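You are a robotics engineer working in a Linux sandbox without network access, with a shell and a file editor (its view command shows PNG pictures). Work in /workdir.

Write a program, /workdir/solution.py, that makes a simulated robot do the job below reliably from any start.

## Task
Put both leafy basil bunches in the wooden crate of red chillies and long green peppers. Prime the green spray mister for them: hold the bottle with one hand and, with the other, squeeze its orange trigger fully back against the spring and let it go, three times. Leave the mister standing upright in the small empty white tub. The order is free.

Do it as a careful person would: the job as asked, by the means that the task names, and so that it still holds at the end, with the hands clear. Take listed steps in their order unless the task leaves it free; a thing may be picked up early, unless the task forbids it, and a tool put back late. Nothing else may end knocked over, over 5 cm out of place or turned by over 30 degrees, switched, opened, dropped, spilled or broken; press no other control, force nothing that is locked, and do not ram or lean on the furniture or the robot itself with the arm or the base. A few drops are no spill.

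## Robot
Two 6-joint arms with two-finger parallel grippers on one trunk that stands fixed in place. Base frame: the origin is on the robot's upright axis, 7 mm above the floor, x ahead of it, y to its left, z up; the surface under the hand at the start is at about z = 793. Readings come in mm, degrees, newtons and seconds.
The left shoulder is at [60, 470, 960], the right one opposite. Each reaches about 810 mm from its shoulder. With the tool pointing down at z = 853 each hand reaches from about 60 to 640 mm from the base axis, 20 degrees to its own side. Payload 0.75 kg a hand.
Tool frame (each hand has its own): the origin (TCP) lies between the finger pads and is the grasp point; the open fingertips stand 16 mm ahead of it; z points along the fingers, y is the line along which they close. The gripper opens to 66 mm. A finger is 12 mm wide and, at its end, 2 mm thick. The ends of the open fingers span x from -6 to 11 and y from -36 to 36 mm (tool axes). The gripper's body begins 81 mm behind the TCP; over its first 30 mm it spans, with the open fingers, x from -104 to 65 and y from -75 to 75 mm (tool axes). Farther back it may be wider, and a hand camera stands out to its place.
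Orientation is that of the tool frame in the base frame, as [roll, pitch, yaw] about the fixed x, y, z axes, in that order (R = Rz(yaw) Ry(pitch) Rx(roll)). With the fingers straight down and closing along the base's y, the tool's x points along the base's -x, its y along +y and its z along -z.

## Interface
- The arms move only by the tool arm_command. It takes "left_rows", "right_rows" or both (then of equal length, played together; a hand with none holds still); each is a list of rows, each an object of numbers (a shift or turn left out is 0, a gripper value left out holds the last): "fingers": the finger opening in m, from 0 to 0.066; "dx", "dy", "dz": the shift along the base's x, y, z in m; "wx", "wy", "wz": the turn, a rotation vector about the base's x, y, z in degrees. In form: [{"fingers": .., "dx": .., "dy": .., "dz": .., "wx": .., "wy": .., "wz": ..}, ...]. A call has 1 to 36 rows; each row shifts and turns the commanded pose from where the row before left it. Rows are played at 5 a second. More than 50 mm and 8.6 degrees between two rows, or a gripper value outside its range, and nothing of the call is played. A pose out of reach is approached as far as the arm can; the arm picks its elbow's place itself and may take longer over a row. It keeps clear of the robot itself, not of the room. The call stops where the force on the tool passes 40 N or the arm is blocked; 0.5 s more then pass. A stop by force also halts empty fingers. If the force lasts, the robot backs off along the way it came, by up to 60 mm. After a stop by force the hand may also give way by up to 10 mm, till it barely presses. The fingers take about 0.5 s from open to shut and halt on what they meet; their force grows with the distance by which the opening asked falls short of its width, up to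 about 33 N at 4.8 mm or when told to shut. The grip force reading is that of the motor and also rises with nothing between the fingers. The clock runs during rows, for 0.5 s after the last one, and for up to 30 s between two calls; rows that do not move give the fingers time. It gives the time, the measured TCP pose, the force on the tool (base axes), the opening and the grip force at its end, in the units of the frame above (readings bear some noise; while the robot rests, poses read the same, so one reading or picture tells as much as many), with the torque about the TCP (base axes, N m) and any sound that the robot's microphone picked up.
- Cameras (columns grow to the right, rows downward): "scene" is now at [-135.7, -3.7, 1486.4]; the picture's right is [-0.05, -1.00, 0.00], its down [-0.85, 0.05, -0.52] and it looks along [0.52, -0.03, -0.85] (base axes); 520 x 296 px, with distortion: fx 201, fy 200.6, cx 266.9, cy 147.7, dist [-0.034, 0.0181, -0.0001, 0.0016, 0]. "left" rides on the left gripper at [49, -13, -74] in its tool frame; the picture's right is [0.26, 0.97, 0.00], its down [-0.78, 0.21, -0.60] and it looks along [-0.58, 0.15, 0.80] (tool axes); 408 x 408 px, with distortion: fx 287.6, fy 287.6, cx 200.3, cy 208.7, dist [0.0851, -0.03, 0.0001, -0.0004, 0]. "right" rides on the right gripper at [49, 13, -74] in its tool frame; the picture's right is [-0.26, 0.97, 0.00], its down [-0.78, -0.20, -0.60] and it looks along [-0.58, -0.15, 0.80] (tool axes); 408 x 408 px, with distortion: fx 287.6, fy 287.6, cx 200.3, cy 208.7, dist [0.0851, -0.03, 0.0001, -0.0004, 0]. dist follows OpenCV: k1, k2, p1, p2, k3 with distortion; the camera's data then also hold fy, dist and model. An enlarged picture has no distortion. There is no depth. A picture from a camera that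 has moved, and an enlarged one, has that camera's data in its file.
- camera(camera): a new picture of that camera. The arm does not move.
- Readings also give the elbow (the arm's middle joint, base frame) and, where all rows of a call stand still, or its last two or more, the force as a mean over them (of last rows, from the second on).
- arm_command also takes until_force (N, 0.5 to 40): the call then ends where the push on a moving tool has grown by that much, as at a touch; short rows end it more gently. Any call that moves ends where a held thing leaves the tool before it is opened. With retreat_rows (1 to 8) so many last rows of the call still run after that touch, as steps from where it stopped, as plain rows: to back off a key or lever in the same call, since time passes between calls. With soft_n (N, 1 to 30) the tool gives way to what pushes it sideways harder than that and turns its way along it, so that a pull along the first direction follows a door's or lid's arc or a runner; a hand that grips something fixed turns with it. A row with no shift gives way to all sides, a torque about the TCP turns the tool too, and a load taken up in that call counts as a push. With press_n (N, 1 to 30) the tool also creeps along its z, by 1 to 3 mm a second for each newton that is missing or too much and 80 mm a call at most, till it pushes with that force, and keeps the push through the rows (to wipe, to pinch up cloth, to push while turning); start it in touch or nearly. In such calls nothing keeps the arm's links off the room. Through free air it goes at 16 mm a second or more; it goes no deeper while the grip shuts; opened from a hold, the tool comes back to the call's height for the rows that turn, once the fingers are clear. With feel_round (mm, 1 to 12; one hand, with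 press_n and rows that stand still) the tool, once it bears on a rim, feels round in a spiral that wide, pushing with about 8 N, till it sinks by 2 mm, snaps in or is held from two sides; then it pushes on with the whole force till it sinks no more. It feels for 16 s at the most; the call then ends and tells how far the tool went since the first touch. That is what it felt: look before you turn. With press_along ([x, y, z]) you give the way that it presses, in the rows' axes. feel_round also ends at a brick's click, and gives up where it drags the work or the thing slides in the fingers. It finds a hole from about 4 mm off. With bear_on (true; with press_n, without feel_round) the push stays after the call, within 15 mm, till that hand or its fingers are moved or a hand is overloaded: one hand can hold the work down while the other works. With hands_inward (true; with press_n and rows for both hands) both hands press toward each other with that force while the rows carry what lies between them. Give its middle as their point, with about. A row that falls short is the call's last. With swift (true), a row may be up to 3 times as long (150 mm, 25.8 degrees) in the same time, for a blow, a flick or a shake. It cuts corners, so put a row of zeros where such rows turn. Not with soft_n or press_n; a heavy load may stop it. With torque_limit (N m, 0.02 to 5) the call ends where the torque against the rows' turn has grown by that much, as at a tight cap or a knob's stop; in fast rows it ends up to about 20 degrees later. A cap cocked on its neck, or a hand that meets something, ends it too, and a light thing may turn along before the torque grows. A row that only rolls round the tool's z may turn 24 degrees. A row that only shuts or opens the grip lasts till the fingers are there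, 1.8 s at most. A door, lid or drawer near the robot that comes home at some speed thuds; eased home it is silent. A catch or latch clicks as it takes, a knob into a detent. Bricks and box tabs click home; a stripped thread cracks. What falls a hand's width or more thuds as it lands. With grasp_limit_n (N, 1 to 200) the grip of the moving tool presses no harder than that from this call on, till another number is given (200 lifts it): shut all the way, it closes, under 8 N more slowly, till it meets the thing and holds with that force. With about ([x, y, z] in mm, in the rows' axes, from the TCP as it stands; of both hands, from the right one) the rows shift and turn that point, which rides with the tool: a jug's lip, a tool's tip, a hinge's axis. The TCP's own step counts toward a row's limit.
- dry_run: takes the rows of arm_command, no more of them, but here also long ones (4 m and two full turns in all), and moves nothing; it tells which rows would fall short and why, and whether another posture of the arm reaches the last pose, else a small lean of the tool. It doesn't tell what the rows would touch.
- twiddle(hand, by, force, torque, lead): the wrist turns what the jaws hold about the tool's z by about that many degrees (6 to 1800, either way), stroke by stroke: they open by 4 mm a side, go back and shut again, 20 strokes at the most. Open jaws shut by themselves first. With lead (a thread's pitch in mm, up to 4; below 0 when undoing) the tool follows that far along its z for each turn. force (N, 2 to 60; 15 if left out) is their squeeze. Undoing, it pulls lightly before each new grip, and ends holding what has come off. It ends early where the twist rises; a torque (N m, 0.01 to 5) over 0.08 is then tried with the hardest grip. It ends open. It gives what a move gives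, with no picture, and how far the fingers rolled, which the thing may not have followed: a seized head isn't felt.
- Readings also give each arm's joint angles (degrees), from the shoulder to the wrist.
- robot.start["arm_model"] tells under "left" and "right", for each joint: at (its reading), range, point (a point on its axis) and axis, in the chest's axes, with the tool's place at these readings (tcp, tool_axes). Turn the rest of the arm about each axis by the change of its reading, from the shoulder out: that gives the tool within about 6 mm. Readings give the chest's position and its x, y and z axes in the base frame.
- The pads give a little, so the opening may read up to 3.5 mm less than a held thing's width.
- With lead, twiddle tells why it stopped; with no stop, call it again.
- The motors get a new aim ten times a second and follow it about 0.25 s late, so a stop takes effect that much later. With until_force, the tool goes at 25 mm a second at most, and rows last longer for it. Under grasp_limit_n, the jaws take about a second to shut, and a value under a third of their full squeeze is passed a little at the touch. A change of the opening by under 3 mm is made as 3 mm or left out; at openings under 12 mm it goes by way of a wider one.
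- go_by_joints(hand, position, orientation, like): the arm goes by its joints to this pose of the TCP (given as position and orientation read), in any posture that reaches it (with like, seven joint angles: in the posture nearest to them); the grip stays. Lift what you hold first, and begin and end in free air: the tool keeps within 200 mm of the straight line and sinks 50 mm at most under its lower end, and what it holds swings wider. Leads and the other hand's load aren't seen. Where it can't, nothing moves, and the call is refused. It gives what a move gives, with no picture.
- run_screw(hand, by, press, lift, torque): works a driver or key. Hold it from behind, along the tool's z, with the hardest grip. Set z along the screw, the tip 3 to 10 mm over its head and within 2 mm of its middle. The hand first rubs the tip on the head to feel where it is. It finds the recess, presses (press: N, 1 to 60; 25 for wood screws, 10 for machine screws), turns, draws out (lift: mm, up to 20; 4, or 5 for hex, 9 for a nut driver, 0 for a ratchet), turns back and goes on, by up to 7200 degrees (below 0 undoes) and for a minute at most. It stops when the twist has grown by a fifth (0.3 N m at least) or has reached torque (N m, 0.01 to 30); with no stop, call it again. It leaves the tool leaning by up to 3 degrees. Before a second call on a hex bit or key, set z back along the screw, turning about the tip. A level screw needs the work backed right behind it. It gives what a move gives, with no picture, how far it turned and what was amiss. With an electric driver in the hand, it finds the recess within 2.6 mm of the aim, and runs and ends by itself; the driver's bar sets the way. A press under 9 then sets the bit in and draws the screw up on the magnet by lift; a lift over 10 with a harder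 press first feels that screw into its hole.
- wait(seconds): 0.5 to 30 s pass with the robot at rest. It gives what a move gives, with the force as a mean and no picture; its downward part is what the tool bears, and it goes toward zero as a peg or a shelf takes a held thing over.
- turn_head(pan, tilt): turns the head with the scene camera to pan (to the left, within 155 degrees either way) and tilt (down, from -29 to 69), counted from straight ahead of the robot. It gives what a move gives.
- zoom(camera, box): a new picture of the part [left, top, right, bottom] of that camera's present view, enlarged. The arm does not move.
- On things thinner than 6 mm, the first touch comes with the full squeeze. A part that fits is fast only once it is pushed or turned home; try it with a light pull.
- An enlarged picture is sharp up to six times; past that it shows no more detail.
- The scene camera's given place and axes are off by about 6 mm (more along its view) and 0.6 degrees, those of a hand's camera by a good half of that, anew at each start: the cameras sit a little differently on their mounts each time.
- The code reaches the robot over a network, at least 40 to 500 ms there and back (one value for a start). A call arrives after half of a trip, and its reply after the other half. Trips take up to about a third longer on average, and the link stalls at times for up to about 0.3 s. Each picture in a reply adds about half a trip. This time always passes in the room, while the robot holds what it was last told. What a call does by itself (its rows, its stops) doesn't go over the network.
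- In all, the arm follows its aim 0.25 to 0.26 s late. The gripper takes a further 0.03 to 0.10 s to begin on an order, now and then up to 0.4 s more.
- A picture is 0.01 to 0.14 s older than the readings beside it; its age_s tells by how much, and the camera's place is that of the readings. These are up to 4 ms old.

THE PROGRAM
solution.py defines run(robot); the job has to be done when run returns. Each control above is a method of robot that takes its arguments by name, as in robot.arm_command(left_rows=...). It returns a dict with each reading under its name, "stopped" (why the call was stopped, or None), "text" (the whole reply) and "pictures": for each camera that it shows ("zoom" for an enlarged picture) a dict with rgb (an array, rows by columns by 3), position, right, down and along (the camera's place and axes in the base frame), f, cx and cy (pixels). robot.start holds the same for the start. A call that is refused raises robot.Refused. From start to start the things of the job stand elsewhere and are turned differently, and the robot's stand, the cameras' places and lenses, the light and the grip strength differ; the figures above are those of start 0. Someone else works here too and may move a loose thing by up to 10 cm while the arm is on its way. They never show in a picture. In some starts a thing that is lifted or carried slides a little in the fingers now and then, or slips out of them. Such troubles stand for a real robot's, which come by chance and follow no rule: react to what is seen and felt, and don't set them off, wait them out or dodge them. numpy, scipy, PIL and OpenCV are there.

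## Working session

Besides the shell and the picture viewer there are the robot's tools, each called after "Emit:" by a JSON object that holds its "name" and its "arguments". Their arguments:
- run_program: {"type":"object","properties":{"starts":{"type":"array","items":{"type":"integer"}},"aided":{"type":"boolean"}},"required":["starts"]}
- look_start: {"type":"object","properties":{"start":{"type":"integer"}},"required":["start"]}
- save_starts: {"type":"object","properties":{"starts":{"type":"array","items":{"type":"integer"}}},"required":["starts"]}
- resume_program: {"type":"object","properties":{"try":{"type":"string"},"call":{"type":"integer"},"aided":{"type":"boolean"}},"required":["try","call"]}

Start 0 reads:
time_s: 0.0
left_position: [286.4, 46.4, 1058.3]
left_orientation: [179.3, -0.5, 179.9]
left_ft_force: [0.6, -0.5, -0.4]
left_ft_torque: [0.03, 0.02, 0.02]
left_grip_width: 66.1
left_finger_force: 0.0
left_joint angles: [61.8, 26.9, 0.0, 52.1, 0.1, 101.9, 61.7]
left_elbow: [149.0, 304.1, 1201.0]
right_position: [396.2, -294.2, 1061.0]
right_orientation: [-179.8, -0.5, 180.0]
right_ft_force: [-0.4, 0.6, -0.6]
right_ft_torque: [-0.03, -0.01, 0.01]
right_grip_width: 66.1
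right_finger_force: 0.0
right_joint angles: [27.6, 4.3, 0.0, 84.6, 0.1, 91.7, 27.5]
right_elbow: [132.0, -432.1, 1255.1]
chest position: [-0.1, -0.1, 959.9]
chest axes: [[1.0, -0.0002, 0.0], [0.0002, 1.0, 0.0], [0.0, 0.0, 1.0]]
head pan, tilt: [-3.0, 58.5]
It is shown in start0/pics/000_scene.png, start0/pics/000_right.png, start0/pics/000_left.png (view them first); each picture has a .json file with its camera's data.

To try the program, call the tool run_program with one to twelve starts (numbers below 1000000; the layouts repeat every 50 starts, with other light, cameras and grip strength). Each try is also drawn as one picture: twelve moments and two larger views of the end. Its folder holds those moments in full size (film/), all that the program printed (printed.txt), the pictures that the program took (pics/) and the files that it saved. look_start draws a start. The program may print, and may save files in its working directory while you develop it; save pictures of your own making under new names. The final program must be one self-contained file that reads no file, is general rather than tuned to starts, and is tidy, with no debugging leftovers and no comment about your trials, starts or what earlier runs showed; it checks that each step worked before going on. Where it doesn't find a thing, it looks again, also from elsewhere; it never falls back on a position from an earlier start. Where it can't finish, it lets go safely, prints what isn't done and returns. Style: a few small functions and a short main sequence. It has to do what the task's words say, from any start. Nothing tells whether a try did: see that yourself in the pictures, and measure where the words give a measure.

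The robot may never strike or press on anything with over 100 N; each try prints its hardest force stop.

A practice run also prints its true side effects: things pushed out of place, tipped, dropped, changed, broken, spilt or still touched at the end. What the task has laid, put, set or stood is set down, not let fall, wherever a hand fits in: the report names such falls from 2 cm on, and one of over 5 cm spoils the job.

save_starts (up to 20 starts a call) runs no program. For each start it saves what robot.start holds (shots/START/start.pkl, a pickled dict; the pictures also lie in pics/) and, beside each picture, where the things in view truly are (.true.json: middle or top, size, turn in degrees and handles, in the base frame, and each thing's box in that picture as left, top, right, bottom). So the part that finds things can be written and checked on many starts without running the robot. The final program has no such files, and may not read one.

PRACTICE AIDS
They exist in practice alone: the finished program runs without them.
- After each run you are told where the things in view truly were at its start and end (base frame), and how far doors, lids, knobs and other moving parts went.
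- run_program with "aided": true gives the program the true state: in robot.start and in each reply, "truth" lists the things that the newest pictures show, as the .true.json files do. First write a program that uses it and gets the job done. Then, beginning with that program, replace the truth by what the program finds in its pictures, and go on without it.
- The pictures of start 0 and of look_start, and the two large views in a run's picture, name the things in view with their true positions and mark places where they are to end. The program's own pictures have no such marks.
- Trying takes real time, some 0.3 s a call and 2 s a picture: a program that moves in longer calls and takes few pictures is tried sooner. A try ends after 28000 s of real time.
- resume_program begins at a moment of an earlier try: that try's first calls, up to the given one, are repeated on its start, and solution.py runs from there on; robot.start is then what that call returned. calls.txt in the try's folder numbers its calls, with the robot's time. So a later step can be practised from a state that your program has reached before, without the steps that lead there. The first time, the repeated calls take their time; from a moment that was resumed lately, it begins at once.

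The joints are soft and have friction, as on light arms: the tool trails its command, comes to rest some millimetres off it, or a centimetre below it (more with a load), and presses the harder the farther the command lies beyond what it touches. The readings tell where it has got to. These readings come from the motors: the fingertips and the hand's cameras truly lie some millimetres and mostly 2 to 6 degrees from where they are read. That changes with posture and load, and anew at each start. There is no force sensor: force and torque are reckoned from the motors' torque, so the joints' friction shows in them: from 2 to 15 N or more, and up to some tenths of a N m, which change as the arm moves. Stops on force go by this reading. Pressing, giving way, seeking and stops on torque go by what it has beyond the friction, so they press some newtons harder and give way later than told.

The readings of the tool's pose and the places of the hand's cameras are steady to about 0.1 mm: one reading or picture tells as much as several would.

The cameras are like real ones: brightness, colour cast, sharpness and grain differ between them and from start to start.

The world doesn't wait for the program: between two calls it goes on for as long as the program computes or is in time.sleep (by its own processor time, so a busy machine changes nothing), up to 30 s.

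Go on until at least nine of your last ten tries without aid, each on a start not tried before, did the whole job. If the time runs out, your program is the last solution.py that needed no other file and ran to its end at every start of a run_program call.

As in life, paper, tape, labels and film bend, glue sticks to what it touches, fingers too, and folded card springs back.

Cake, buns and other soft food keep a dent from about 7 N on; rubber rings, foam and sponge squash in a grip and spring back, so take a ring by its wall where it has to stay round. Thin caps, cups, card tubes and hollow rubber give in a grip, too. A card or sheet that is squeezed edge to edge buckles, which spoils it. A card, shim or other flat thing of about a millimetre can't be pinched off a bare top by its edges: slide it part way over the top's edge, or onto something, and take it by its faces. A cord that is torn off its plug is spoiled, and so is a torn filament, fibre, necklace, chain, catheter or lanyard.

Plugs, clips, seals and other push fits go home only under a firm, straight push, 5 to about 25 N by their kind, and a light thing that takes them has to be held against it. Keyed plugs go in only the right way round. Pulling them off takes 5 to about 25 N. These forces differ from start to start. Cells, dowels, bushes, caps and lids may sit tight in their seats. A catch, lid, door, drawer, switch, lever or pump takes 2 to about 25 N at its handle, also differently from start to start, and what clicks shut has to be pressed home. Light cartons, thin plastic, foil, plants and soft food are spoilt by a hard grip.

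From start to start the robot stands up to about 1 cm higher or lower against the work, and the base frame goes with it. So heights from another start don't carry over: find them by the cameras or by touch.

```bash
cd /workdir; ls -laR . | head -50; cat start0/pics/*.json; nproc; free -g; python3 -c "import cv2, scipy, numpy; print(cv2.__version__, scipy.__version__, numpy.__version__)"; pip list 2>/dev/null
```

```text
.:
total 16
drwxr-xr-x  4 agent agent 4096 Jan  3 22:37 .
drwxr-xr-x 22 root  root  4096 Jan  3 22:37 ..
drwxr-xr-x  2 agent agent 4096 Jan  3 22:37 pics
drwxr-xr-x  3 agent agent 4096 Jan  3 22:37 start0

./pics:
total 8
drwxr-xr-x 2 agent agent 4096 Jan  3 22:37 .
drwxr-xr-x 4 agent agent 4096 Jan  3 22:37 ..

./start0:
total 12
drwxr-xr-x 3 agent agent 4096 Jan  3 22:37 .
drwxr-xr-x 4 agent agent 4096 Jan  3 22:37 ..
drwxr-xr-x 2 agent agent 4096 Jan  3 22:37 pics

./start0/pics:
total 744
drwxr-xr-x 2 agent agent   4096 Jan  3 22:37 .
drwxr-xr-x 3 agent agent   4096 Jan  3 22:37 ..
-rw-r--r-- 1 agent agent    271 Jan  1  1970 000_left.json
-rw-r--r-- 1 agent agent 253700 Jan  1  1970 000_left.png
-rw-r--r-- 1 agent agent    271 Jan  1  1970 000_right.json
-rw-r--r-- 1 agent agent 245235 Jan  1  1970 000_right.png
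-rw-r--r-- 1 agent agent    275 Jan  1  1970 000_scene.json
-rw-r--r-- 1 agent agent 239362 Jan  1  1970 000_scene.png
{"position": [238.2, 32.9, 1132.8], "right": [-0.2545, 0.967, 0.0156], "down": [0.7815, 0.1961, 0.5923], "along": [0.5696, 0.1629, -0.8056], "f": 287.6, "cx": 200.3, "cy": 208.7, "fy": 287.6, "dist": [0.0851, -0.03, 0.0001, -0.0004, 0], "model": "radial", "age_s": 0.107}{"position": [348.7, -280.3, 1134.3], "right": [0.2548, 0.967, -0.005], "down": [0.7821, -0.2031, 0.5891], "along": [0.5687, -0.154, -0.808], "f": 287.6, "cx": 200.3, "cy": 208.7, "fy": 287.6, "dist": [0.0851, -0.03, 0.0001, -0.0004, 0], "model": "radial", "age_s": 0.09}{"position": [-135.7, -3.7, 1486.4], "right": [-0.0533, -0.9986, 0.0], "down": [-0.8513, 0.0455, -0.5227], "along": [0.5219, -0.0279, -0.8525], "f": 201.0, "cx": 266.9, "cy": 147.7, "fy": 200.6, "dist": [-0.034, 0.0181, -0.0001, 0.0016, 0], "model": "radial", "age_s": 0.115}2
               total        used        free      shared  buff/cache   available
Mem:               3           0           3           0           0           3
Swap:              0           0           0
4.12.0 1.16.1 2.3.5
```

View /workdir/start0/pics/000_scene.png

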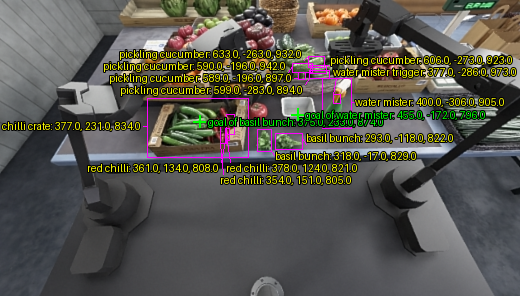

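View /workdir/start0/pics/000_right.png

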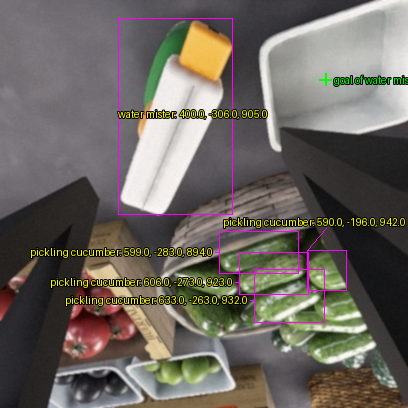

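View /workdir/start0/pics/000_left.png

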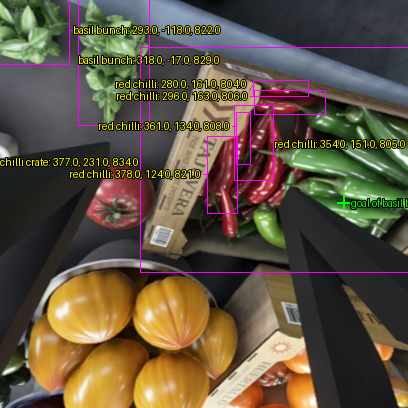

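Emit:
{"name": "save_starts", "arguments": {"starts": [0,1,2,3,4,5,6,7,8,9,10,11,12,13,14,15,16,17,18,19]}}

```text
shots/0: start.pkl, pics/000_scene.true.json, pics/000_right.true.json, pics/000_left.true.json
shots/1: start.pkl, pics/000_scene.true.json, pics/000_right.true.json, pics/000_left.true.json
shots/2: start.pkl, pics/000_scene.true.json, pics/000_right.true.json, pics/000_left.true.json
shots/3: start.pkl, pics/000_scene.true.json, pics/000_right.true.json, pics/000_left.true.json
shots/4: start.pkl, pics/000_scene.true.json, pics/000_right.true.json, pics/000_left.true.json
shots/5: start.pkl, pics/000_scene.true.json, pics/000_right.true.json, pics/000_left.true.json
shots/6: start.pkl, pics/000_scene.true.json, pics/000_right.true.json, pics/000_left.true.json
shots/7: start.pkl, pics/000_scene.true.json, pics/000_right.true.json, pics/000_left.true.json
shots/8: start.pkl, pics/000_scene.true.json, pics/000_right.true.json, pics/000_left.true.json
shots/9: start.pkl, pics/000_scene.true.json, pics/000_right.true.json, pics/000_left.true.json
shots/10: start.pkl, pics/000_scene.true.json, pics/000_right.true.json, pics/000_left.true.json
shots/11: start.pkl, pics/000_scene.true.json, pics/000_right.true.json, pics/000_left.true.json
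shots/12: start.pkl, pics/000_scene.true.json, pics/000_right.true.json, pics/000_left.true.json
shots/13: start.pkl, pics/000_scene.true.json, pics/000_right.true.json, pics/000_left.true.json
shots/14: start.pkl, pics/000_scene.true.json, pics/000_right.true.json, pics/000_left.true.json
shots/15: start.pkl, pics/000_scene.true.json, pics/000_right.true.json, pics/000_left.true.json
shots/16: start.pkl, pics/000_scene.true.json, pics/000_right.true.json, pics/000_left.true.json
shots/17: start.pkl, pics/000_scene.true.json, pics/000_right.true.json, pics/000_left.true.json
shots/18: start.pkl, pics/000_scene.true.json, pics/000_right.true.json, pics/000_left.true.json
shots/19: start.pkl, pics/000_scene.true.json, pics/000_right.true.json, pics/000_left.true.json
```

Emit:
{"name": "look_start", "arguments": {"start": 1}}

```text
time_s: 0.0
left_position: [273.7, 97.6, 1071.8]
left_orientation: [179.4, -0.3, -180.0]
left_ft_force: [-0.4, 0.4, -0.4]
left_ft_torque: [0.02, 0.05, 0.01]
left_grip_width: 65.9
left_finger_force: 0.0
left_joint angles: [60.2, 14.8, 0.0, 68.2, 0.0, 97.7, 60.1]
left_elbow: [127.0, 354.1, 1235.1]
right_position: [349.4, -228.9, 1072.4]
right_orientation: [-179.7, -0.5, -179.9]
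right_ft_force: [-0.7, -0.1, -0.4]
right_ft_torque: [0.03, -0.07, 0.0]
right_grip_width: 65.9
right_finger_force: 0.0
right_joint angles: [39.7, 3.8, 0.0, 83.0, 0.2, 93.8, 39.5]
right_elbow: [121.1, -419.1, 1255.1]
chest position: [-0.1, -0.0, 960.0]
chest axes: [[1.0, 0.0, 0.0], [0.0, 1.0, 0.0], [0.0, 0.0, 1.0]]
head pan, tilt: [21.5, 45.5]
pictures: runs/002_start1/pics/000_scene.png, runs/002_start1/pics/000_right.png, runs/002_start1/pics/000_left.png
```

Emit:
{"name": "save_starts", "arguments": {"starts": [20,21,22,23,24,25,26,27,28,29,30,31,32,33,34,35,36,37,38,39]}}

```text
shots/20: start.pkl, pics/000_scene.true.json, pics/000_right.true.json, pics/000_left.true.json
shots/21: start.pkl, pics/000_scene.true.json, pics/000_right.true.json, pics/000_left.true.json
shots/22: start.pkl, pics/000_scene.true.json, pics/000_right.true.json, pics/000_left.true.json
shots/23: start.pkl, pics/000_scene.true.json, pics/000_right.true.json, pics/000_left.true.json
shots/24: start.pkl, pics/000_scene.true.json, pics/000_right.true.json, pics/000_left.true.json
shots/25: start.pkl, pics/000_scene.true.json, pics/000_right.true.json, pics/000_left.true.json
shots/26: start.pkl, pics/000_scene.true.json, pics/000_right.true.json, pics/000_left.true.json
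shots/27: start.pkl, pics/000_scene.true.json, pics/000_right.true.json, pics/000_left.true.json
shots/28: start.pkl, pics/000_scene.true.json, pics/000_right.true.json, pics/000_left.true.json
shots/29: start.pkl, pics/000_scene.true.json, pics/000_right.true.json, pics/000_left.true.json
shots/30: start.pkl, pics/000_scene.true.json, pics/000_right.true.json, pics/000_left.true.json
shots/31: start.pkl, pics/000_scene.true.json, pics/000_right.true.json, pics/000_left.true.json
shots/32: start.pkl, pics/000_scene.true.json, pics/000_right.true.json, pics/000_left.true.json
shots/33: start.pkl, pics/000_scene.true.json, pics/000_right.true.json, pics/000_left.true.json
shots/34: start.pkl, pics/000_scene.true.json, pics/000_right.true.json, pics/000_left.true.json
shots/35: start.pkl, pics/000_scene.true.json, pics/000_right.true.json, pics/000_left.true.json
shots/36: start.pkl, pics/000_scene.true.json, pics/000_right.true.json, pics/000_left.true.json
shots/37: start.pkl, pics/000_scene.true.json, pics/000_right.true.json, pics/000_left.true.json
shots/38: start.pkl, pics/000_scene.true.json, pics/000_right.true.json, pics/000_left.true.json
shots/39: start.pkl, pics/000_scene.true.json, pics/000_right.true.json, pics/000_left.true.json
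```

```bash
cd /workdir; ls shots/0 shots/0/pics; cat shots/0/pics/000_scene.true.json; echo; python3 -c "
import pickle
d=pickle.load(open('shots/0/start.pkl','rb'))
for k,v in d.items():
    if k=='pictures':
        for c,p in v.items(): print(c,{a:(b.shape if hasattr(b,'shape') else b) for a,b in p.items()})
    else: print(k,':',v)
"
```

```text
shots/0:
pics
start.pkl

shots/0/pics:
000_left.json
000_left.png
000_left.true.json
000_right.json
000_right.png
000_right.true.json
000_scene.json
000_scene.png
000_scene.true.json
{"time_s": 0.0, "things": [{"name": "basil bunch", "centre": [318.0, -17.0, 829.0], "size": [113.0, 60.0, 72.0], "yaw": -2.0, "tilt": 0, "foot_top_z": [793.0, 866.0], "box": [257, 129, 271, 151]}, {"name": "chilli crate", "centre": [377.0, 231.0, 834.0], "size": [364.0, 243.0, 82.0], "yaw": -92.0, "tilt": 0, "foot_top_z": [793.0, 875.0], "box": [147, 98, 248, 157]}, {"name": "basil bunch", "centre": [293.0, -118.0, 822.0], "size": [112.0, 60.0, 57.0], "yaw": -89.0, "tilt": 0, "foot_top_z": [793.0, 850.0], "box": [275, 133, 302, 149]}, {"name": "water mister", "centre": [400.0, -306.0, 905.0], "size": [99.0, 52.0, 225.0], "yaw": -42.0, "tilt": 0, "foot_top_z": [793.0, 1018.0], "box": [322, 78, 351, 128]}, {"name": "water mister trigger", "centre": [377.0, -286.0, 973.0], "handles": [[372.0, -281.0, 968.0]], "moves": "turns", "axis": [-0.66, -0.75, 0.0], "pivot": [380.0, -288.0, 996.0], "now": -0.0, "shut_open": [0.0, 20.0], "box": [333, 94, 340, 103]}, {"name": "small serving tub", "top": [455.0, -172.0, 796.0], "size": [100.0, 70.0], "yaw": -92.0}, {"name": "pickling cucumber", "centre": [590.0, -196.0, 942.0], "size": [87.0, 38.0, 37.0], "yaw": 92.0, "tilt": 8, "foot_top_z": [920.0, 964.0], "box": [292, 63, 312, 72]}, {"name": "pickling cucumber",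 "centre": [606.0, -273.0, 923.0], "size": [77.0, 26.0, 26.0], "yaw": -66.0, "tilt": 19, "foot_top_z": [902.0, 944.0], "box": [310, 65, 326, 73]}, {"name": "pickling cucumber", "centre": [599.0, -283.0, 894.0], "size": [89.0, 35.0, 33.0], "yaw": -82.0, "tilt": 7, "foot_top_z": [874.0, 914.0], "box": [309, 70, 329, 78]}, {"name": "red chilli", "centre": [378.0, 124.0, 821.0], "size": [128.0, 31.0, 31.0], "yaw": -177.0, "tilt": 8, "foot_top_z": [799.0, 844.0], "box": [226, 114, 234, 134]}, {"name": "red chilli", "centre": [361.0, 134.0, 808.0], "size": [105.0, 23.0, 17.0], "yaw": -171.0, "tilt": 24, "foot_top_z": [786.0, 830.0], "box": [225, 128, 229, 140]}, {"name": "red chilli", "centre": [354.0, 151.0, 805.0], "size": [113.0, 22.0, 22.0], "yaw": -179.0, "tilt": 14, "foot_top_z": [781.0, 829.0], "box": [220, 124, 226, 143]}, {"name": "pickling cucumber", "centre": [589.0, -196.0, 897.0], "size": [57.0, 36.0, 35.0], "yaw": 120.0, "tilt": 88, "foot_top_z": [867.0, 928.0], "box": [298, 72, 305, 79]}, {"name": "pickling cucumber", "centre": [633.0, -263.0, 932.0], "size": [79.0, 39.0, 37.0], "yaw": 113.0, "tilt": 9, "foot_top_z": [908.0, 956.0], "box": [308, 56, 324, 67]}, {"name": "red chilli", "centre": [296.0, 163.0, 806.0], "size": [97.0, 23.0, 20.0], "yaw": 106.0, "tilt": 9, "foot_top_z": [793.0, 819.0]}, {"name": "red chilli", "centre": [280.0, 161.0, 804.0], "size": [78.0, 18.0, 18.0], "yaw": 97.0, "tilt": 4, "foot_top_z": [793.0, 815.0]}]}
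stopped : None
text : time_s: 0.0
left_position: [286.4, 46.4, 1058.3]
left_orientation: [179.3, -0.5, 179.9]
left_ft_force: [0.6, -0.5, -0.4]
left_ft_torque: [0.03, 0.02, 0.02]
left_grip_width: 66.1
left_finger_force: 0.0
left_joint angles: [61.8, 26.9, 0.0, 52.1, 0.1, 101.9, 61.7]
left_elbow: [149.0, 304.1, 1201.0]
right_position: [396.2, -294.2, 1061.0]
right_orientation: [-179.8, -0.5, 180.0]
right_ft_force: [-0.4, 0.6, -0.6]
right_ft_torque: [-0.03, -0.01, 0.01]
right_grip_width: 66.1
right_finger_force: 0.0
right_joint angles: [27.6, 4.3, 0.0, 84.6, 0.1, 91.7, 27.5]
right_elbow: [132.0, -432.1, 1255.1]
chest position: [-0.1, -0.1, 959.9]
chest axes: [[1.0, -0.0002, 0.0], [0.0002, 1.0, 0.0], [0.0, 0.0, 1.0]]
head pan, tilt: [-3.0, 58.5]
time_s : 0.0
left_position : [286.4, 46.4, 1058.3]
left_orientation : [179.3, -0.5, 179.9]
left_ft_force : [0.6, -0.5, -0.4]
left_ft_torque : [0.03, 0.02, 0.02]
left_grip_width : 66.1
left_finger_force : 0.0
left_joint angles : [61.8, 26.9, 0.0, 52.1, 0.1, 101.9, 61.7]
left_elbow : [149.0, 304.1, 1201.0]
right_position : [396.2, -294.2, 1061.0]
right_orientation : [-179.8, -0.5, 180.0]
right_ft_force : [-0.4, 0.6, -0.6]
right_ft_torque : [-0.03, -0.01, 0.01]
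right_grip_width : 66.1
right_finger_force : 0.0
right_joint angles : [27.6, 4.3, 0.0, 84.6, 0.1, 91.7, 27.5]
right_elbow : [132.0, -432.1, 1255.1]
chest position : [-0.1, -0.1, 959.9]
chest axes : [[1.0, -0.0002, 0.0], [0.0002, 1.0, 0.0], [0.0, 0.0, 1.0]]
head pan, tilt : [-3.0, 58.5]
scene {'position': (3,), 'right': (3,), 'down': (3,), 'along': (3,), 'f': 201.0, 'cx': 266.9, 'cy': 147.7, 'fy': 200.6, 'dist': (5,), 'model': 'radial', 'age_s': 0.115, 'rgb': (296, 520, 3)}
right {'position': (3,), 'right': (3,), 'down': (3,), 'along': (3,), 'f': 287.6, 'cx': 200.3, 'cy': 208.7, 'fy': 287.6, 'dist': (5,), 'model': 'radial', 'age_s': 0.09, 'rgb': (408, 408, 3)}
left {'position': (3,), 'right': (3,), 'down': (3,), 'along': (3,), 'f': 287.6, 'cx': 200.3, 'cy': 208.7, 'fy': 287.6, 'dist': (5,), 'model': 'radial', 'age_s': 0.107, 'rgb': (408, 408, 3)}
arm_model : {'left': {'at': [61.83, 26.89, 0.0, 52.07, 0.13, 101.9, 61.72], 'range': [[-175.0, 175.0], [-104.0, 70.0], [0.0, 0.0], [2.0, 178.0], [-175.0, 175.0], [-105.0, 126.0], [-175.0, 175.0]], 'point': [[60.0, 470.0, -48.1], [60.0, 470.0, 0.0], [60.0, 470.0, 0.0], [149.1, 303.6, 240.6], [241.8, 130.5, 278.9], [288.1, 44.0, 298.1], [287.2, 45.2, 193.3]], 'axis': [[0.0, 0.0, -1.0], [0.8816, 0.472, 0.0], [0.0, 0.0, 0.0], [0.8816, 0.472, 0.0], [-0.4633, 0.8653, -0.1915], [0.8818, 0.4717, -0.0022], [0.009, -0.0121, 0.9999]], 'slides': [False, False, False, False, False, False, False], 'tcp': [286.4, 46.4, 98.4], 'tool_axes': [[-1.0, 0.0016, 0.0082], [0.0017, 0.9999, 0.0121], [-0.0082, 0.0121, -0.9999]]}, 'right': {'at': [27.58, 4.27, 0.0, 84.61, 0.06, 91.73, 27.48], 'range': [[-175.0, 175.0], [-104.0, 70.0], [0.0, 0.0], [2.0, 178.0], [-175.0, 175.0], [-105.0, 126.0], [-175.0, 175.0]], 'point': [[60.0, -470.0, -48.0], [60.0, -470.0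, 0.0], [60.0, -470.0, 0.0], [132.4, -432.2, 294.7], [309.7, -339.6, 298.7], [398.3, -293.3, 300.6], [397.2, -293.7, 195.9]], 'axis': [[0.0, 0.0, 1.0], [-0.463, 0.8863, 0.0], [0.0, 0.0, 0.0], [-0.463, 0.8863, 0.0], [0.8862, 0.4629, 0.0196], [-0.4631, 0.8863, 0.0011], [-0.01, -0.004, -0.9999]], 'slides': [False, False, False, False, False, False, False], 'tcp': [396.4, -294.1, 100.9], 'tool_axes': [[-1.0, -0.001, 0.0092], [-0.001, 1.0, -0.0039], [-0.0092, -0.004, -1.0]]}}
```

```bash
cd /workdir; cat > tools_list.py <<'E'
import json,pickle,sys
for s in range(40):
    T={}
    seen=[]
    for c in ['scene','left','right']:
        for t in json.load(open(f'shots/{s}/pics/000_{c}.true.json'))['things']:
            k=(t['name'],str(t.get('centre',t.get('top'))))
            T[k]=t
    d=pickle.load(open(f'shots/{s}/start.pkl','rb'))
    print('==',s,d['head pan, tilt'],d['left_position'],d['right_position'])
    for k,t in sorted(T.items()):
        if 'cucumber' in k[0] or k[0]=='red chilli': continue
        if 'trigger' in k[0]: print('   trig',t['centre'],t['handles'],t['axis'],t['pivot'],t['shut_open'])
        else: print('  ',k[0],k[1],t['size'],t['yaw'],t.get('foot_top_z'))
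E
python3 tools_list.py | sed 's/\.0//g' | head -150
```

```text
== 0 [-3, 58.5] [286.4, 46.4, 1058.3] [396.2, -294.2, 1061]
   basil bunch [293, -118, 822] [112, 60, 57] -89 [793, 850]
   basil bunch [318, -17, 829] [113, 60, 72] -2 [793, 866]
   chilli crate [377, 231, 834] [364, 243, 82] -92 [793, 875]
   small serving tub [455, -172, 796] [100, 70] -92 None
   water mister [400, -306, 905] [99, 52, 225] -42 [793, 1018]
   trig [377, -286, 973] [[372, -281, 968]] [-0.66, -0.75, 0] [380, -288, 996] [0, 20]
== 1 [21.5, 45.5] [273.7, 97.6, 1071.8] [349.4, -228.9, 1072.4]
   basil bunch [387, -76, 833] [112, 60, 57] -3 [805, 862]
   basil bunch [391, 13, 841] [113, 60, 72] -3 [805, 877]
   chilli crate [459, 258, 846] [364, 243, 82] -93 [805, 887]
   long green pepper [363, 297, 831] [137, 25, 21] 86 [794, 869]
   long green pepper [383, 325, 873] [149, 29, 24] -113 [837, 910]
   long green pepper [384, 292, 829] [197, 32, 28] 82 [803, 855]
   long green pepper [423, 279, 856] [197, 37, 26] 81 [824, 889]
   small serving tub [540, -250, 808] [100, 70] 174 None
   small serving tub [540, -250, 832] [133, 103, 55] 174 [805, 860]
   water mister [372, -163, 917] [99, 52, 225] -21 [805, 1030]
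   trig [343, -152, 985] [[337, -149, 980]] [-0.36, -0.93, 0] [347, -153, 1008] [0, 20]
== 2 [19.3, 58.5] [354.1, 223, 1074.8] [276.6, -89.4, 1107.7]
   basil bunch [295, -30, 836] [112, 60, 57] -154 [808, 865]
   basil bunch [333, 70, 844] [113, 60, 72] -3 [808, 880]
   chilli crate [396, 316, 849] [364, 243, 82] -92 [808, 890]
   long green pepper [360, 336, 859] [197, 37, 26] 82 [827, 892]
   long green pepper [366, 375, 883] [150, 31, 23] 92 [865, 900]
   long green pepper [386, 348, 864] [149, 27, 23] 84 [844, 884]
   long green pepper [398, 346, 878] [151, 24, 25] 97 [858, 898]
   small serving tub [467, -88, 811] [100, 70] -93 None
   water mister [339, -161, 920] [99, 52, 225] -68 [808, 1033]
   trig [328, -133, 988] [[325, -126, 983]] [-0.93, -0.37, 0] [329, -137, 1011] [0, 20]
   yellow oxheart tomato [544, 181, 946] [89, 86, 75] -80 [898, 995]
== 3 [17.7, 50.4] [271.2, 103.6, 1059.1] [342.7, -240.3, 1060.4]
   basil bunch [340, 2, 829] [113, 60, 72] 5 [793, 865]
   basil bunch [348, -87, 821] [112, 60, 57] 5 [793, 850]
   chilli crate [372, 254, 834] [364, 243, 82] -85 [793, 875]
   long green pepper [334, 270, 844] [197, 37, 26] 89 [811, 877]
   long green pepper [370, 284, 863] [151, 24, 25] 104 [843, 883]
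   small serving tub [507, -192, 796] [100, 70] 8 None
   water mister [374, -199, 905] [99, 52, 225] 110 [793, 1018]
   trig [384, -227, 973] [[387, -234, 968]] [0.94, 0.35, 0] [383, -223, 996] [0, 20]
== 4 [8, 58.6] [286.6, 47, 1075.5] [313.7, -166, 1117.2]
   basil bunch [283, -108, 838] [112, 60, 57] -81 [810, 867]
   basil bunch [319, -3, 846] [113, 60, 72] 1 [810, 882]
   chilli crate [366, 248, 851] [364, 243, 82] -89 [810, 892]
   pink beef tomato [452, 27, 846] [90, 83, 75] -80 [804, 888]
   small serving tub [463, -151, 813] [100, 70] -89 None
   water mister [405, -295, 922] [99, 52, 225] 158 [810, 1035]
   yellow oxheart tomato [523, 122, 948] [89, 86, 75] -77 [900, 996]
   yellow oxheart tomato [549, 35, 934] [99, 89, 73] -75 [872, 996]
== 5 [-2.2, 55.7] [316.6, 159.4, 1060.3] [276.7, -87.6, 1059.7]
   basil bunch [378, 69, 829] [113, 60, 72] 5 [793, 866]
   basil bunch [386, -20, 822] [112, 60, 57] 5 [793, 850]
   chilli crate [408, 322, 834] [364, 243, 82] -85 [793, 875]
   long green pepper [370, 337, 845] [197, 37, 26] 90 [812, 877]
   long green pepper [406, 352, 863] [151, 24, 25] 104 [844, 883]
   small serving tub [532, -68, 796] [100, 70] -85 None
   water mister [458, -258, 906] [99, 52, 225] -146 [793, 1018]
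   trig [484, -240, 973] [[489, -237, 968]] [-0.56, 0.83, 0] [480, -243, 996] [0, 20]
== 6 [-1.8, 59.6] [395.4, 470.2, 1036.3] [257.3, -330.1, 1194.6]
   basil bunch [305, -95, 844] [113, 60, 72] -2 [807, 880]
   basil bunch [310, -225, 836] [112, 60, 57] -169 [807, 864]
   chilli crate [367, 152, 848] [364, 243, 82] -92 [807, 889]
   long green pepper [282, 241, 866] [158, 33, 22] -101 [830, 903]
   long green pepper [372, 281, 844] [170, 33, 27] -4 [816, 872]
   long green pepper [389, 303, 820] [158, 27, 23] -18 [804, 837]
   orange tomato [547, 309, 917] [68, 73, 75] -81 [862, 971]
   small serving tub [440, -252, 810] [100, 70] -92 None
   water mister [327, -395, 920] [99, 52, 225] -94 [807, 1032]
   trig [329, -364, 988] [[329, -357, 982]] [-1, 06, 0] [328, -368, 1010] [0, 20]
   yellow plum tomato [635, 370, 892] [35, 33, 39] 71 [863, 921]
   yellow plum tomato [639, 344, 936] [46, 45, 54] -35 [900, 972]
   yellow plum tomato [643, 415, 937] [39, 37, 44] 21 [911, 964]
   yellow plum tomato [647, 411, 894] [39, 37, 43] 0 [867, 922]
   yellow plum tomato [657, 380, 917] [39, 45, 46] 150 [884, 950]
   yellow plum tomato [674, 388, 957] [53, 47, 55] 88 [919, 995]
== 7 [-7.2, 52.7] [397, 469.5, 1130.2] [319.1, -271.6, 1136.4]
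   basil bunch [310, -237, 819] [112, 60, 57] 43 [791, 848]
   basil bunch [322, -65, 827] [113, 60, 72] -3 [791, 863]
   chilli crate [387, 182, 832] [364, 243, 82] -93 [791, 873]
   long green pepper [303, 272, 849] [158, 33, 22] -102 [813, 886]
   long green pepper [358, 241, 865] [150, 31, 23] 91 [848, 883]
   long green pepper [393, 310, 827] [170, 33, 27] -4 [799, 856]
   long green pepper [410, 333, 804] [158, 27, 23] -18 [787, 821]
   orange tomato [568, 337, 900] [68, 73, 75] -82 [845, 955]
   orange tomato [581, 255, 914] [96, 96, 64] -75 [850, 977]
   orange tomato [639, 287, 947] [105, 106, 75] -70 [885, 1008]
   small serving tub [441, -237, 794] [100, 70] 85 None
   small serving tub [441, -237, 818] [133, 103, 55] 85 [791, 846]
   water mister [368, -382, 903] [99, 52, 225] 140 [791, 1015]
   yellow plum tomato [661, 371, 919] [46, 45, 54] -35 [883, 955]
   yellow plum tomato [666, 442, 921] [39, 37, 44] 20 [894, 947]
== 8 [21.5, 49.6] [264.8, 118.1, 1074.6] [280.8, -72.6, 1108.2]
   basil bunch [325, 114, 844] [113, 60, 72] 3 [808, 880]
   basil bunch [346, -20, 836] [112, 60, 57] -2 [808, 865]
   chilli crate [365, 366, 849] [364, 243, 82] -87 [808, 890]
   pink beef tomato [457, 148, 844] [90, 83, 75] -78 [802, 886]
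   small serving tub [445, -145, 811] [100, 70] 31 None
   small serving tub [445, -145, 835] [133, 103, 55] 31 [808, 863]
   water mister [293, -184, 920] [99, 52, 225] 103 [808, 1033]
   trig [299, -214, 988] [[301, -220, 983]] [0.98, 0.22, 0] [299, -210, 1011] [0, 20]
   yellow oxheart tomato [525, 245, 946] [89, 86, 75] -75 [898, 994]
   yellow oxheart tomato [554, 159, 932] [99, 89, 73] -73 [870, 994]
== 9 [3.7, 44.5] [261.2, 127.5, 1109.8] [266.2, -115.6, 1073.6]
   basil bunch [306, -38, 835] [112, 60, 57] 172 [807, 864]
   basil bunch [343, 81, 843] [113, 60, 72] -3 [807, 879]
   chilli crate [408, 328, 848] [364, 243, 82] -93 [807, 889]
   long green pepper [372, 348, 858] [197, 37, 26] 82 [826, 891]
   pink beef tomato [477, 102, 843] [90, 83, 75] -84 [801, 885]
   small serving tub [505, -112, 810] [100, 70] 86 None
   small serving tub [505, -112, 834] [133, 103, 55] 86 [807, 862]
   water mister [342, -230, 919] [99, 52, 225] -143 [807, 1032]
   trig [367, -211, 987] [[372, -207, 982]] [-0.6, 0.8, 0] [364, -214, 1010] [0, 20]
   yellow oxheart tomato [555, 191, 945] [89, 86, 75] -81 [897, 994]
== 10 [10.5, 58.9] [274.7, 94.3, 1061] [277.4, -85, 1095.5]
   basil bunch [383, -76, 823] [112, 60, 57] 68 [794, 851]
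   basil bunch [383, 81, 831] [113, 60, 72] -7 [794, 867]
   chilli crate [464, 322, 835] [364, 243, 82] -97 [794, 876]
   long green pepper [430, 345, 846] [197, 37, 26] 78 [813, 878]
   pink beef tomato [519, 93, 831] [90, 83, 75] -88 [789, 873]
   small serving tub [506, -85, 797] [100, 70] -97 None
   small serving tub [506, -85, 822] [133, 103, 55] -97 [794, 849]
   water mister [403, -199, 907] [99, 52, 225] -14 [794, 1019]
   trig [373, -192, 975] [[367, -190, 969]] [-0.24, -0.97, 0] [378, -193, 997] [0, 20]
   yellow oxheart tomato [602, 177, 933] [89, 86, 75] -85 [885, 981]
== 11 [6.1, 49.7] [315.3, 161.3, 1066.8] [268.1, -110.6, 1066]
   basil bunch [373, 84, 836] [113, 60, 72] 6 [799, 872]
   basil bunch [382, -5, 828] [112, 60, 57] 6 [799, 856]
   chilli crate [400, 337, 840] [364, 243, 82] -84 [799, 881]
   long green pepper [362, 352, 851] [197, 37, 26] 90 [818, 883]
   small serving tub [528, -53, 802] [100, 70] -84 None
   water mister [425, -134, 912] [99, 52, 225] -68 [799, 1024]
   trig [414, -105, 980] [[412, -99, 974]] [-0.93, -0.37, 0] [416, -109, 1002] [0, 20]
   yellow oxheart tomato [566, 224, 938] [89, 86, 75] -72 [890, 986]
== 12 [2.3, 44.6] [268.7, 110.8, 1116.6] [264.8, -117, 1109.7]
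   basil bunch [344, -75, 820] [112, 60, 57] 112 [791, 848]
   basil bunch [366, 116, 827] [113, 60, 72] -5 [791, 864]
   chilli crate [439, 360, 832] [364, 243, 82] -95 [791, 873]
   pink beef tomato [501, 132, 827] [90, 83, 75] -86 [785, 869]
   small serving tub [495, -58, 794] [100, 70] -102 None
   small serving tub [495, -58, 819] [133, 103, 55] -102 [791, 846]
   water mister [357, -218, 903] [99, 52, 225] -151 [791, 1016]
   trig [384, -203, 971] [[390, -200, 966]] [-0.49, 0.87, 0] [380, -205, 994] [0, 20]
   yellow oxheart tomato [582, 218, 930] [89, 86, 75] -83 [882, 978]
   yellow oxheart tomato [599, 129, 915] [99, 89, 73] -80 [853, 977]
== 13 [0.2, 55.2] [268.9, 110, 1099.4] [272.6, -101.2, 1069.7]
   basil bunch [346, -81, 831] [112, 60, 57] 157 [803, 860]
   basil bunch [347, 56, 839] [113, 60, 72] -3 [803, 875]
   chilli crate [414, 301, 844] [364, 243, 82] -93 [803, 885]
   long green pepper [379, 322, 854] [197, 37, 26] 81 [821, 887]
   pink beef tomato [482, 75, 839] [90, 83, 75] -84 [797, 881]Traceback (most recent call last):
  File "/workdir/tools_list.py", line 14, in <module>
    else: print('  ',k[0],k[1],t['size'],t['yaw'],t.get('foot_top_z'))
          ~~~~~^^^^^^^^^^^^^^^^^^^^^^^^^^^^^^^^^^^^^^^^^^^^^^^^^^^^^^^
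BrokenPipeError: [Errno 32] Broken pipe
```

```bash
cd /workdir; mkdir -p view; python3 -c "
import pickle,numpy as np,cv2
ims=[pickle.load(open(f'shots/{s}/start.pkl','rb'))['pictures']['scene']['rgb'] for s in range(12)]
print([i.shape for i in ims])
M=np.vstack([np.hstack(ims[i*3:i*3+3]) for i in range(4)])
cv2.imwrite('view/m.png',M[...,::-1])
"
```

```text
[(296, 520, 3), (296, 520, 3), (296, 520, 3), (296, 520, 3), (296, 520, 3), (296, 520, 3), (296, 520, 3), (296, 520, 3), (296, 520, 3), (296, 520, 3), (296, 520, 3), (296, 520, 3)]
```

View /workdir/view/m.png

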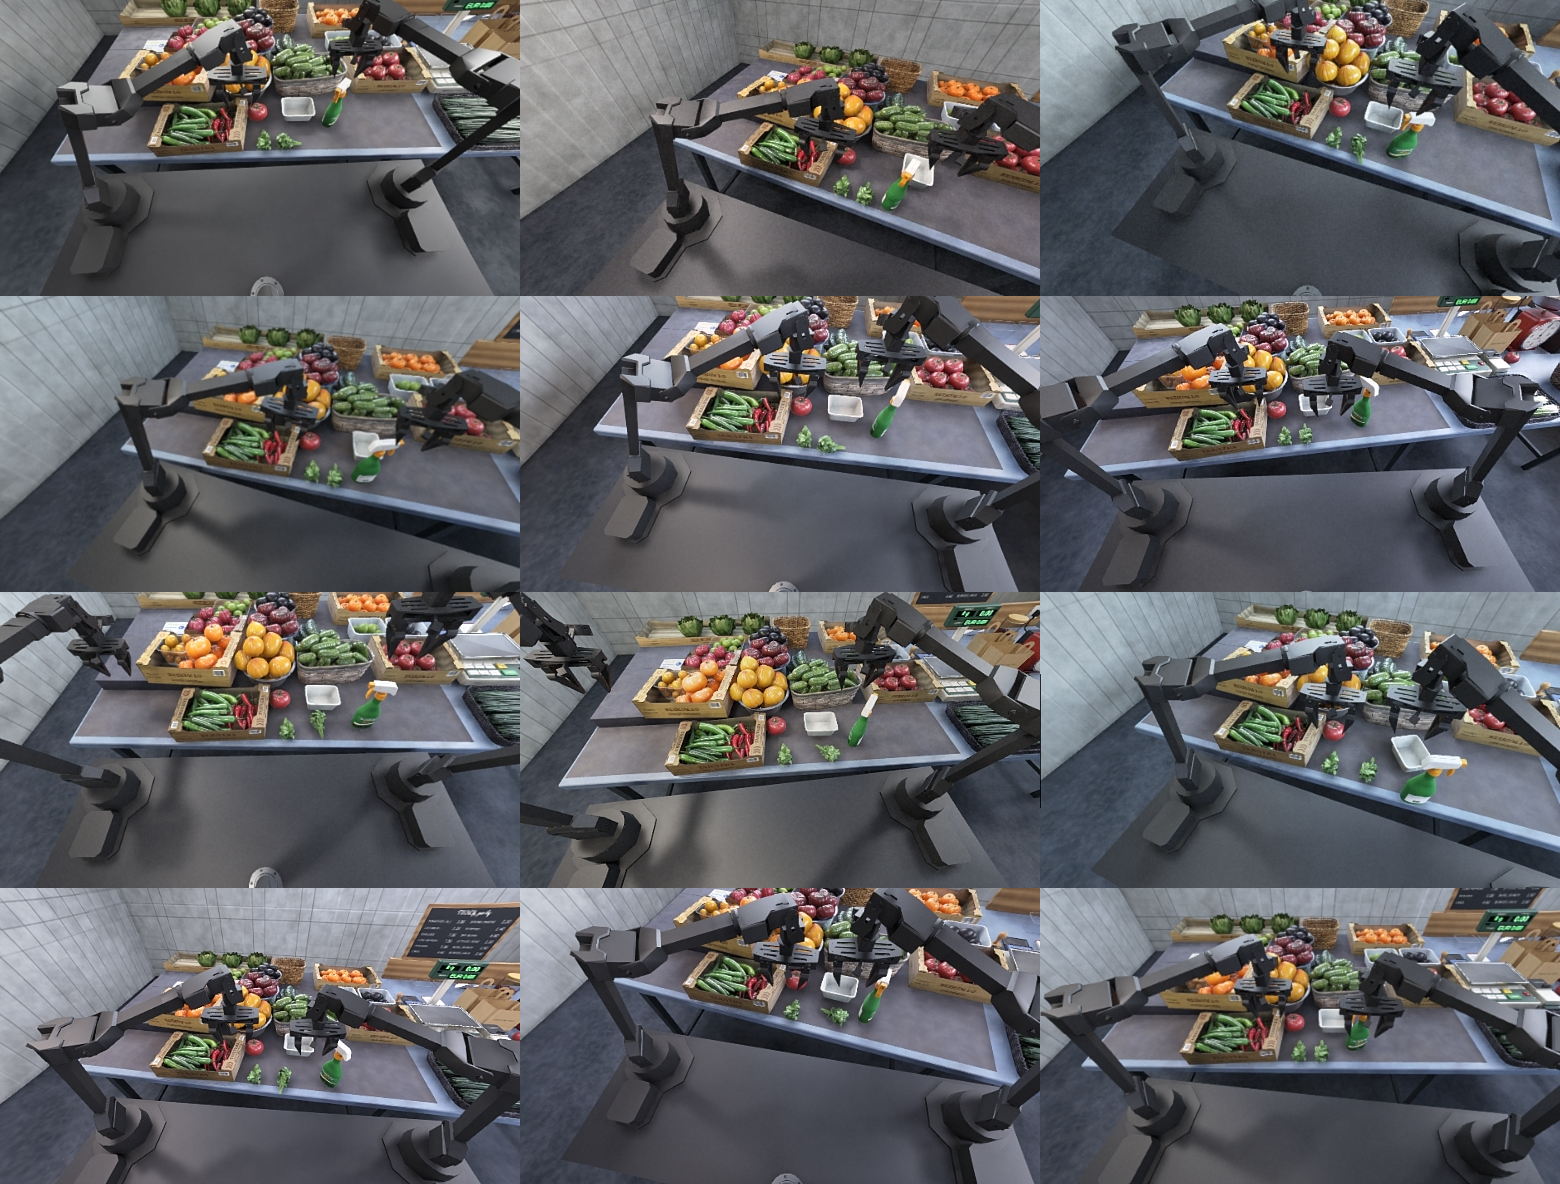

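```bash
cd /workdir; cat > truth.py <<'E'
import json,pickle,numpy as np
def load(s):
    T={}
    for c in ['scene','left','right']:
        for t in json.load(open(f'/workdir/shots/{s}/pics/000_{c}.true.json'))['things']:
            T[(t['name'],str(t.get('centre',t.get('top'))))]=t
    return list(T.values())
if __name__=='__main__':
  for s in range(40):
    T=load(s)
    f=lambda t:'(%4d,%4d,%4d)'%(*t.get('centre',t.get('top'))[:2],t['yaw'])
    b=sorted([t for t in T if 'basil' in t['name']],key=lambda t:-t['size'][2])
    g=lambda n:[t for t in T if t['name']==n][0]
    m=g('water mister')
    print('%2d'%s,'z',int(m['foot_top_z'][0]),'crate',f(g('chilli crate')),'B',*map(f,b),'tub',f(g('small serving tub')),'M',f(m))
E
python3 truth.py; python3 -c "
from truth import *
import collections
c=collections.Counter()
for s in range(40):
    for t in load(s): c[t['name']]+=1
print(c)"
```

```text
 0 z 793 crate ( 377, 231, -92) B ( 318, -17,  -2) ( 293,-118, -89) tub ( 455,-172, -92) M ( 400,-306, -42)
 1 z 805 crate ( 459, 258, -93) B ( 391,  13,  -3) ( 387, -76,  -3) tub ( 540,-250, 174) M ( 372,-163, -21)
 2 z 808 crate ( 396, 316, -92) B ( 333,  70,  -3) ( 295, -30,-154) tub ( 467, -88, -93) M ( 339,-161, -68)
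 3 z 793 crate ( 372, 254, -85) B ( 340,   2,   5) ( 348, -87,   5) tub ( 507,-192,   8) M ( 374,-199, 110)
 4 z 810 crate ( 366, 248, -89) B ( 319,  -3,   1) ( 283,-108, -81) tub ( 463,-151, -89) M ( 405,-295, 158)
 5 z 793 crate ( 408, 322, -85) B ( 378,  69,   5) ( 386, -20,   5) tub ( 532, -68, -85) M ( 458,-258,-146)
 6 z 807 crate ( 367, 152, -92) B ( 305, -95,  -2) ( 310,-225,-169) tub ( 440,-252, -92) M ( 327,-395, -94)
 7 z 791 crate ( 387, 182, -93) B ( 322, -65,  -3) ( 310,-237,  43) tub ( 441,-237,  85) M ( 368,-382, 140)
 8 z 808 crate ( 365, 366, -87) B ( 325, 114,   3) ( 346, -20,  -2) tub ( 445,-145,  31) M ( 293,-184, 103)
 9 z 807 crate ( 408, 328, -93) B ( 343,  81,  -3) ( 306, -38, 172) tub ( 505,-112,  86) M ( 342,-230,-143)
10 z 794 crate ( 464, 322, -97) B ( 383,  81,  -7) ( 383, -76,  68) tub ( 506, -85, -97) M ( 403,-199, -14)
11 z 799 crate ( 400, 337, -84) B ( 373,  84,   6) ( 382,  -5,   6) tub ( 528, -53, -84) M ( 425,-134, -68)
12 z 791 crate ( 439, 360, -95) B ( 366, 116,  -5) ( 344, -75, 112) tub ( 495, -58,-102) M ( 357,-218,-151)
13 z 803 crate ( 414, 301, -93) B ( 347,  56,  -3) ( 346, -81, 157) tub ( 480,-103, -93) M ( 442,-252,  92)
14 z 810 crate ( 449, 253, -95) B ( 375,   9,  -5) ( 367, -80,  -5) tub ( 502,-154, -95) M ( 506,-288, 160)
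15 z 807 crate ( 451, 384, -97) B ( 343, 135,  -6) ( 324,  13,  96) tub ( 505, -28, -11) M ( 404,-137, -19)
16 z 805 crate ( 394, 208, -94) B ( 325, -37,  -4) ( 342,-183,-138) tub ( 468,-321,  84) M ( 307,-305, -31)
17 z 791 crate ( 356, 164, -89) B ( 307, -86,   1) ( 272,-193,  54) tub ( 450,-235, -89) M ( 331,-392,-116)
18 z 807 crate ( 380, 268, -86) B ( 346,  16,   4) ( 362,-116,  16) tub ( 506,-133,  94) M ( 451,-286, -79)
19 z 791 crate ( 359, 230, -90) B ( 308, -20,   0) ( 288,-178,  16) tub ( 450,-170, -90) M ( 264,-301,  65)
20 z 803 crate ( 335, 230, -88) B ( 255, -37,  90) ( 288,-169,-141) tub ( 441,-230,-109) M ( 286,-349, -71)
21 z 807 crate ( 473, 248, -97) B ( 393,   7,  -7) ( 350,-171, -12) tub ( 522,-182, -20) M ( 521,-299, 171)
22 z 803 crate ( 367, 211, -89) B ( 263, -49, -87) ( 323,-164,-174) tub ( 461,-188, -89) M ( 415,-355, 124)
23 z 790 crate ( 469, 300, -86) B ( 435,  48,   4) ( 432,-119, 110) tub ( 588, -78,   2) M ( 474,-242, 146)
24 z 800 crate ( 488, 338, -96) B ( 380,  94, 165) ( 365, -64,  -6) tub ( 529, -88,  99) M ( 506,-223,  15)
25 z 804 crate ( 373, 358, -87) B ( 332, 107,   3) ( 337,  17,   3) tub ( 509, -53, -94) M ( 327,-179,  25)
26 z 795 crate ( 377, 122, -93) B ( 282,-138, 175) ( 305,-213,  -3) tub ( 442,-283, -93) M ( 420,-404, 166)
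27 z 803 crate ( 338, 148, -89) B ( 289,-102,   1) ( 291,-203, -92) tub ( 433,-251, -89) M ( 347,-430,  -8)
28 z 800 crate ( 412, 308, -84) B ( 364,  42, 101) ( 398, -65,  14) tub ( 539, -82, -84) M ( 460,-242, -97)
29 z 798 crate ( 366, 191, -86) B ( 295, -75,-172) ( 338,-150,   4) tub ( 476,-248,   8) M ( 358,-401, -85)
30 z 807 crate ( 438, 260, -95) B ( 362,  17,  -5) ( 345, -98,  77) tub ( 489,-147, -95) M ( 385,-268, 172)
31 z 794 crate ( 362, 306, -83) B ( 340,  53,   7) ( 302, -54, -84) tub ( 458,-117,   4) M ( 420,-262,-101)
32 z 793 crate ( 392, 219, -91) B ( 333, -28,  -2) ( 320,-166, 176) tub ( 470,-183, -92) M ( 448,-324,  57)
33 z 807 crate ( 405, 292, -94) B ( 336,  47,  -4) ( 304, -24, 177) tub ( 485,-185,  93) M ( 284,-192, 163)
34 z 804 crate ( 334, 215, -89) B ( 287, -35,   1) ( 289,-124,   1) tub ( 446,-226, -86) M ( 313,-359, 139)
35 z 805 crate ( 365, 361, -86) B ( 328, 109,   4) ( 314, -16, 118) tub ( 478, -33, -86) M ( 313,-192,  27)
36 z 809 crate ( 380, 315, -84) B ( 353,  62,   6) ( 374, -65,  14) tub ( 509, -74, -84) M ( 532,-221, 177)
37 z 795 crate ( 434, 287, -96) B ( 356,  45,  -6) ( 308, -92, 174) tub ( 480,-120, -96) M ( 392,-252,  15)
38 z 808 crate ( 453, 356, -94) B ( 384, 111,  -4) ( 350,   8,   2) tub ( 493,-123,-178) M ( 404,-249,  10)
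39 z 795 crate ( 362, 188, -90) B ( 282, -89,  42) ( 290,-251, 112) tub ( 430,-259, -85) M ( 287,-397,  96)
Counter({'red chilli': 230, 'basil bunch': 80, 'small serving tub': 55, 'long green pepper': 50, 'chilli crate': 40, 'water mister': 40, 'water mister trigger': 35, 'yellow plum tomato': 31, 'yellow oxheart tomato': 27, 'pickling cucumber': 20, 'pink beef tomato': 19, 'orange tomato': 12, 'small tomato punnet': 1})
```

```bash
cd /workdir; cat > solution.py <<'E'
import numpy as np, pickle, json
def proj(p,X):
    d=np.array(X)-p['position']; z=d@p['along']
    return p['cx']+p['f']*(d@p['right'])/z, p['cy']+p['f']*(d@p['down'])/z
def run(robot):
    s=robot.start
    print([m for m in dir(robot) if not m.startswith('_')])
    T=s['truth']
    print(type(T))
    if isinstance(T,dict): T=T['things']
    L=(np.array([300,470,1150])-s['left_position'])/1000/12
    R=(np.array([300,-520,1150])-s['right_position'])/1000/12
    r=robot.arm_command(left_rows=[dict(dx=L[0],dy=L[1],dz=L[2])]*12,right_rows=[dict(dx=R[0],dy=R[1],dz=R[2])]*12)
    print(r['text']); print(r.keys(), r['pictures'].keys())
    r=robot.turn_head(pan=0,tilt=52)
    print(r['text'])
    p=robot.camera(camera='scene')['pictures']['scene']
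    for t in T:
        if t['name'] in('water mister','basil bunch','small serving tub','chilli crate'):
            u,v=proj(p,t.get('centre',t.get('top')))
            w=35 if t['name']!='chilli crate' else 65
            r=robot.zoom(camera='scene',box=[int(u-w),int(v-w),int(u+w),int(v+w)])
            print(r['text'],{k:(v.shape if k=='rgb' else v) for k,v in r['pictures']['zoom'].items()})
    r=robot.zoom(camera='scene',box=[130,70,410,210])
    print(r['text'],{k:(v.shape if k=='rgb' else v) for k,v in r['pictures']['zoom'].items()})
E
```

```text
(no output)
```

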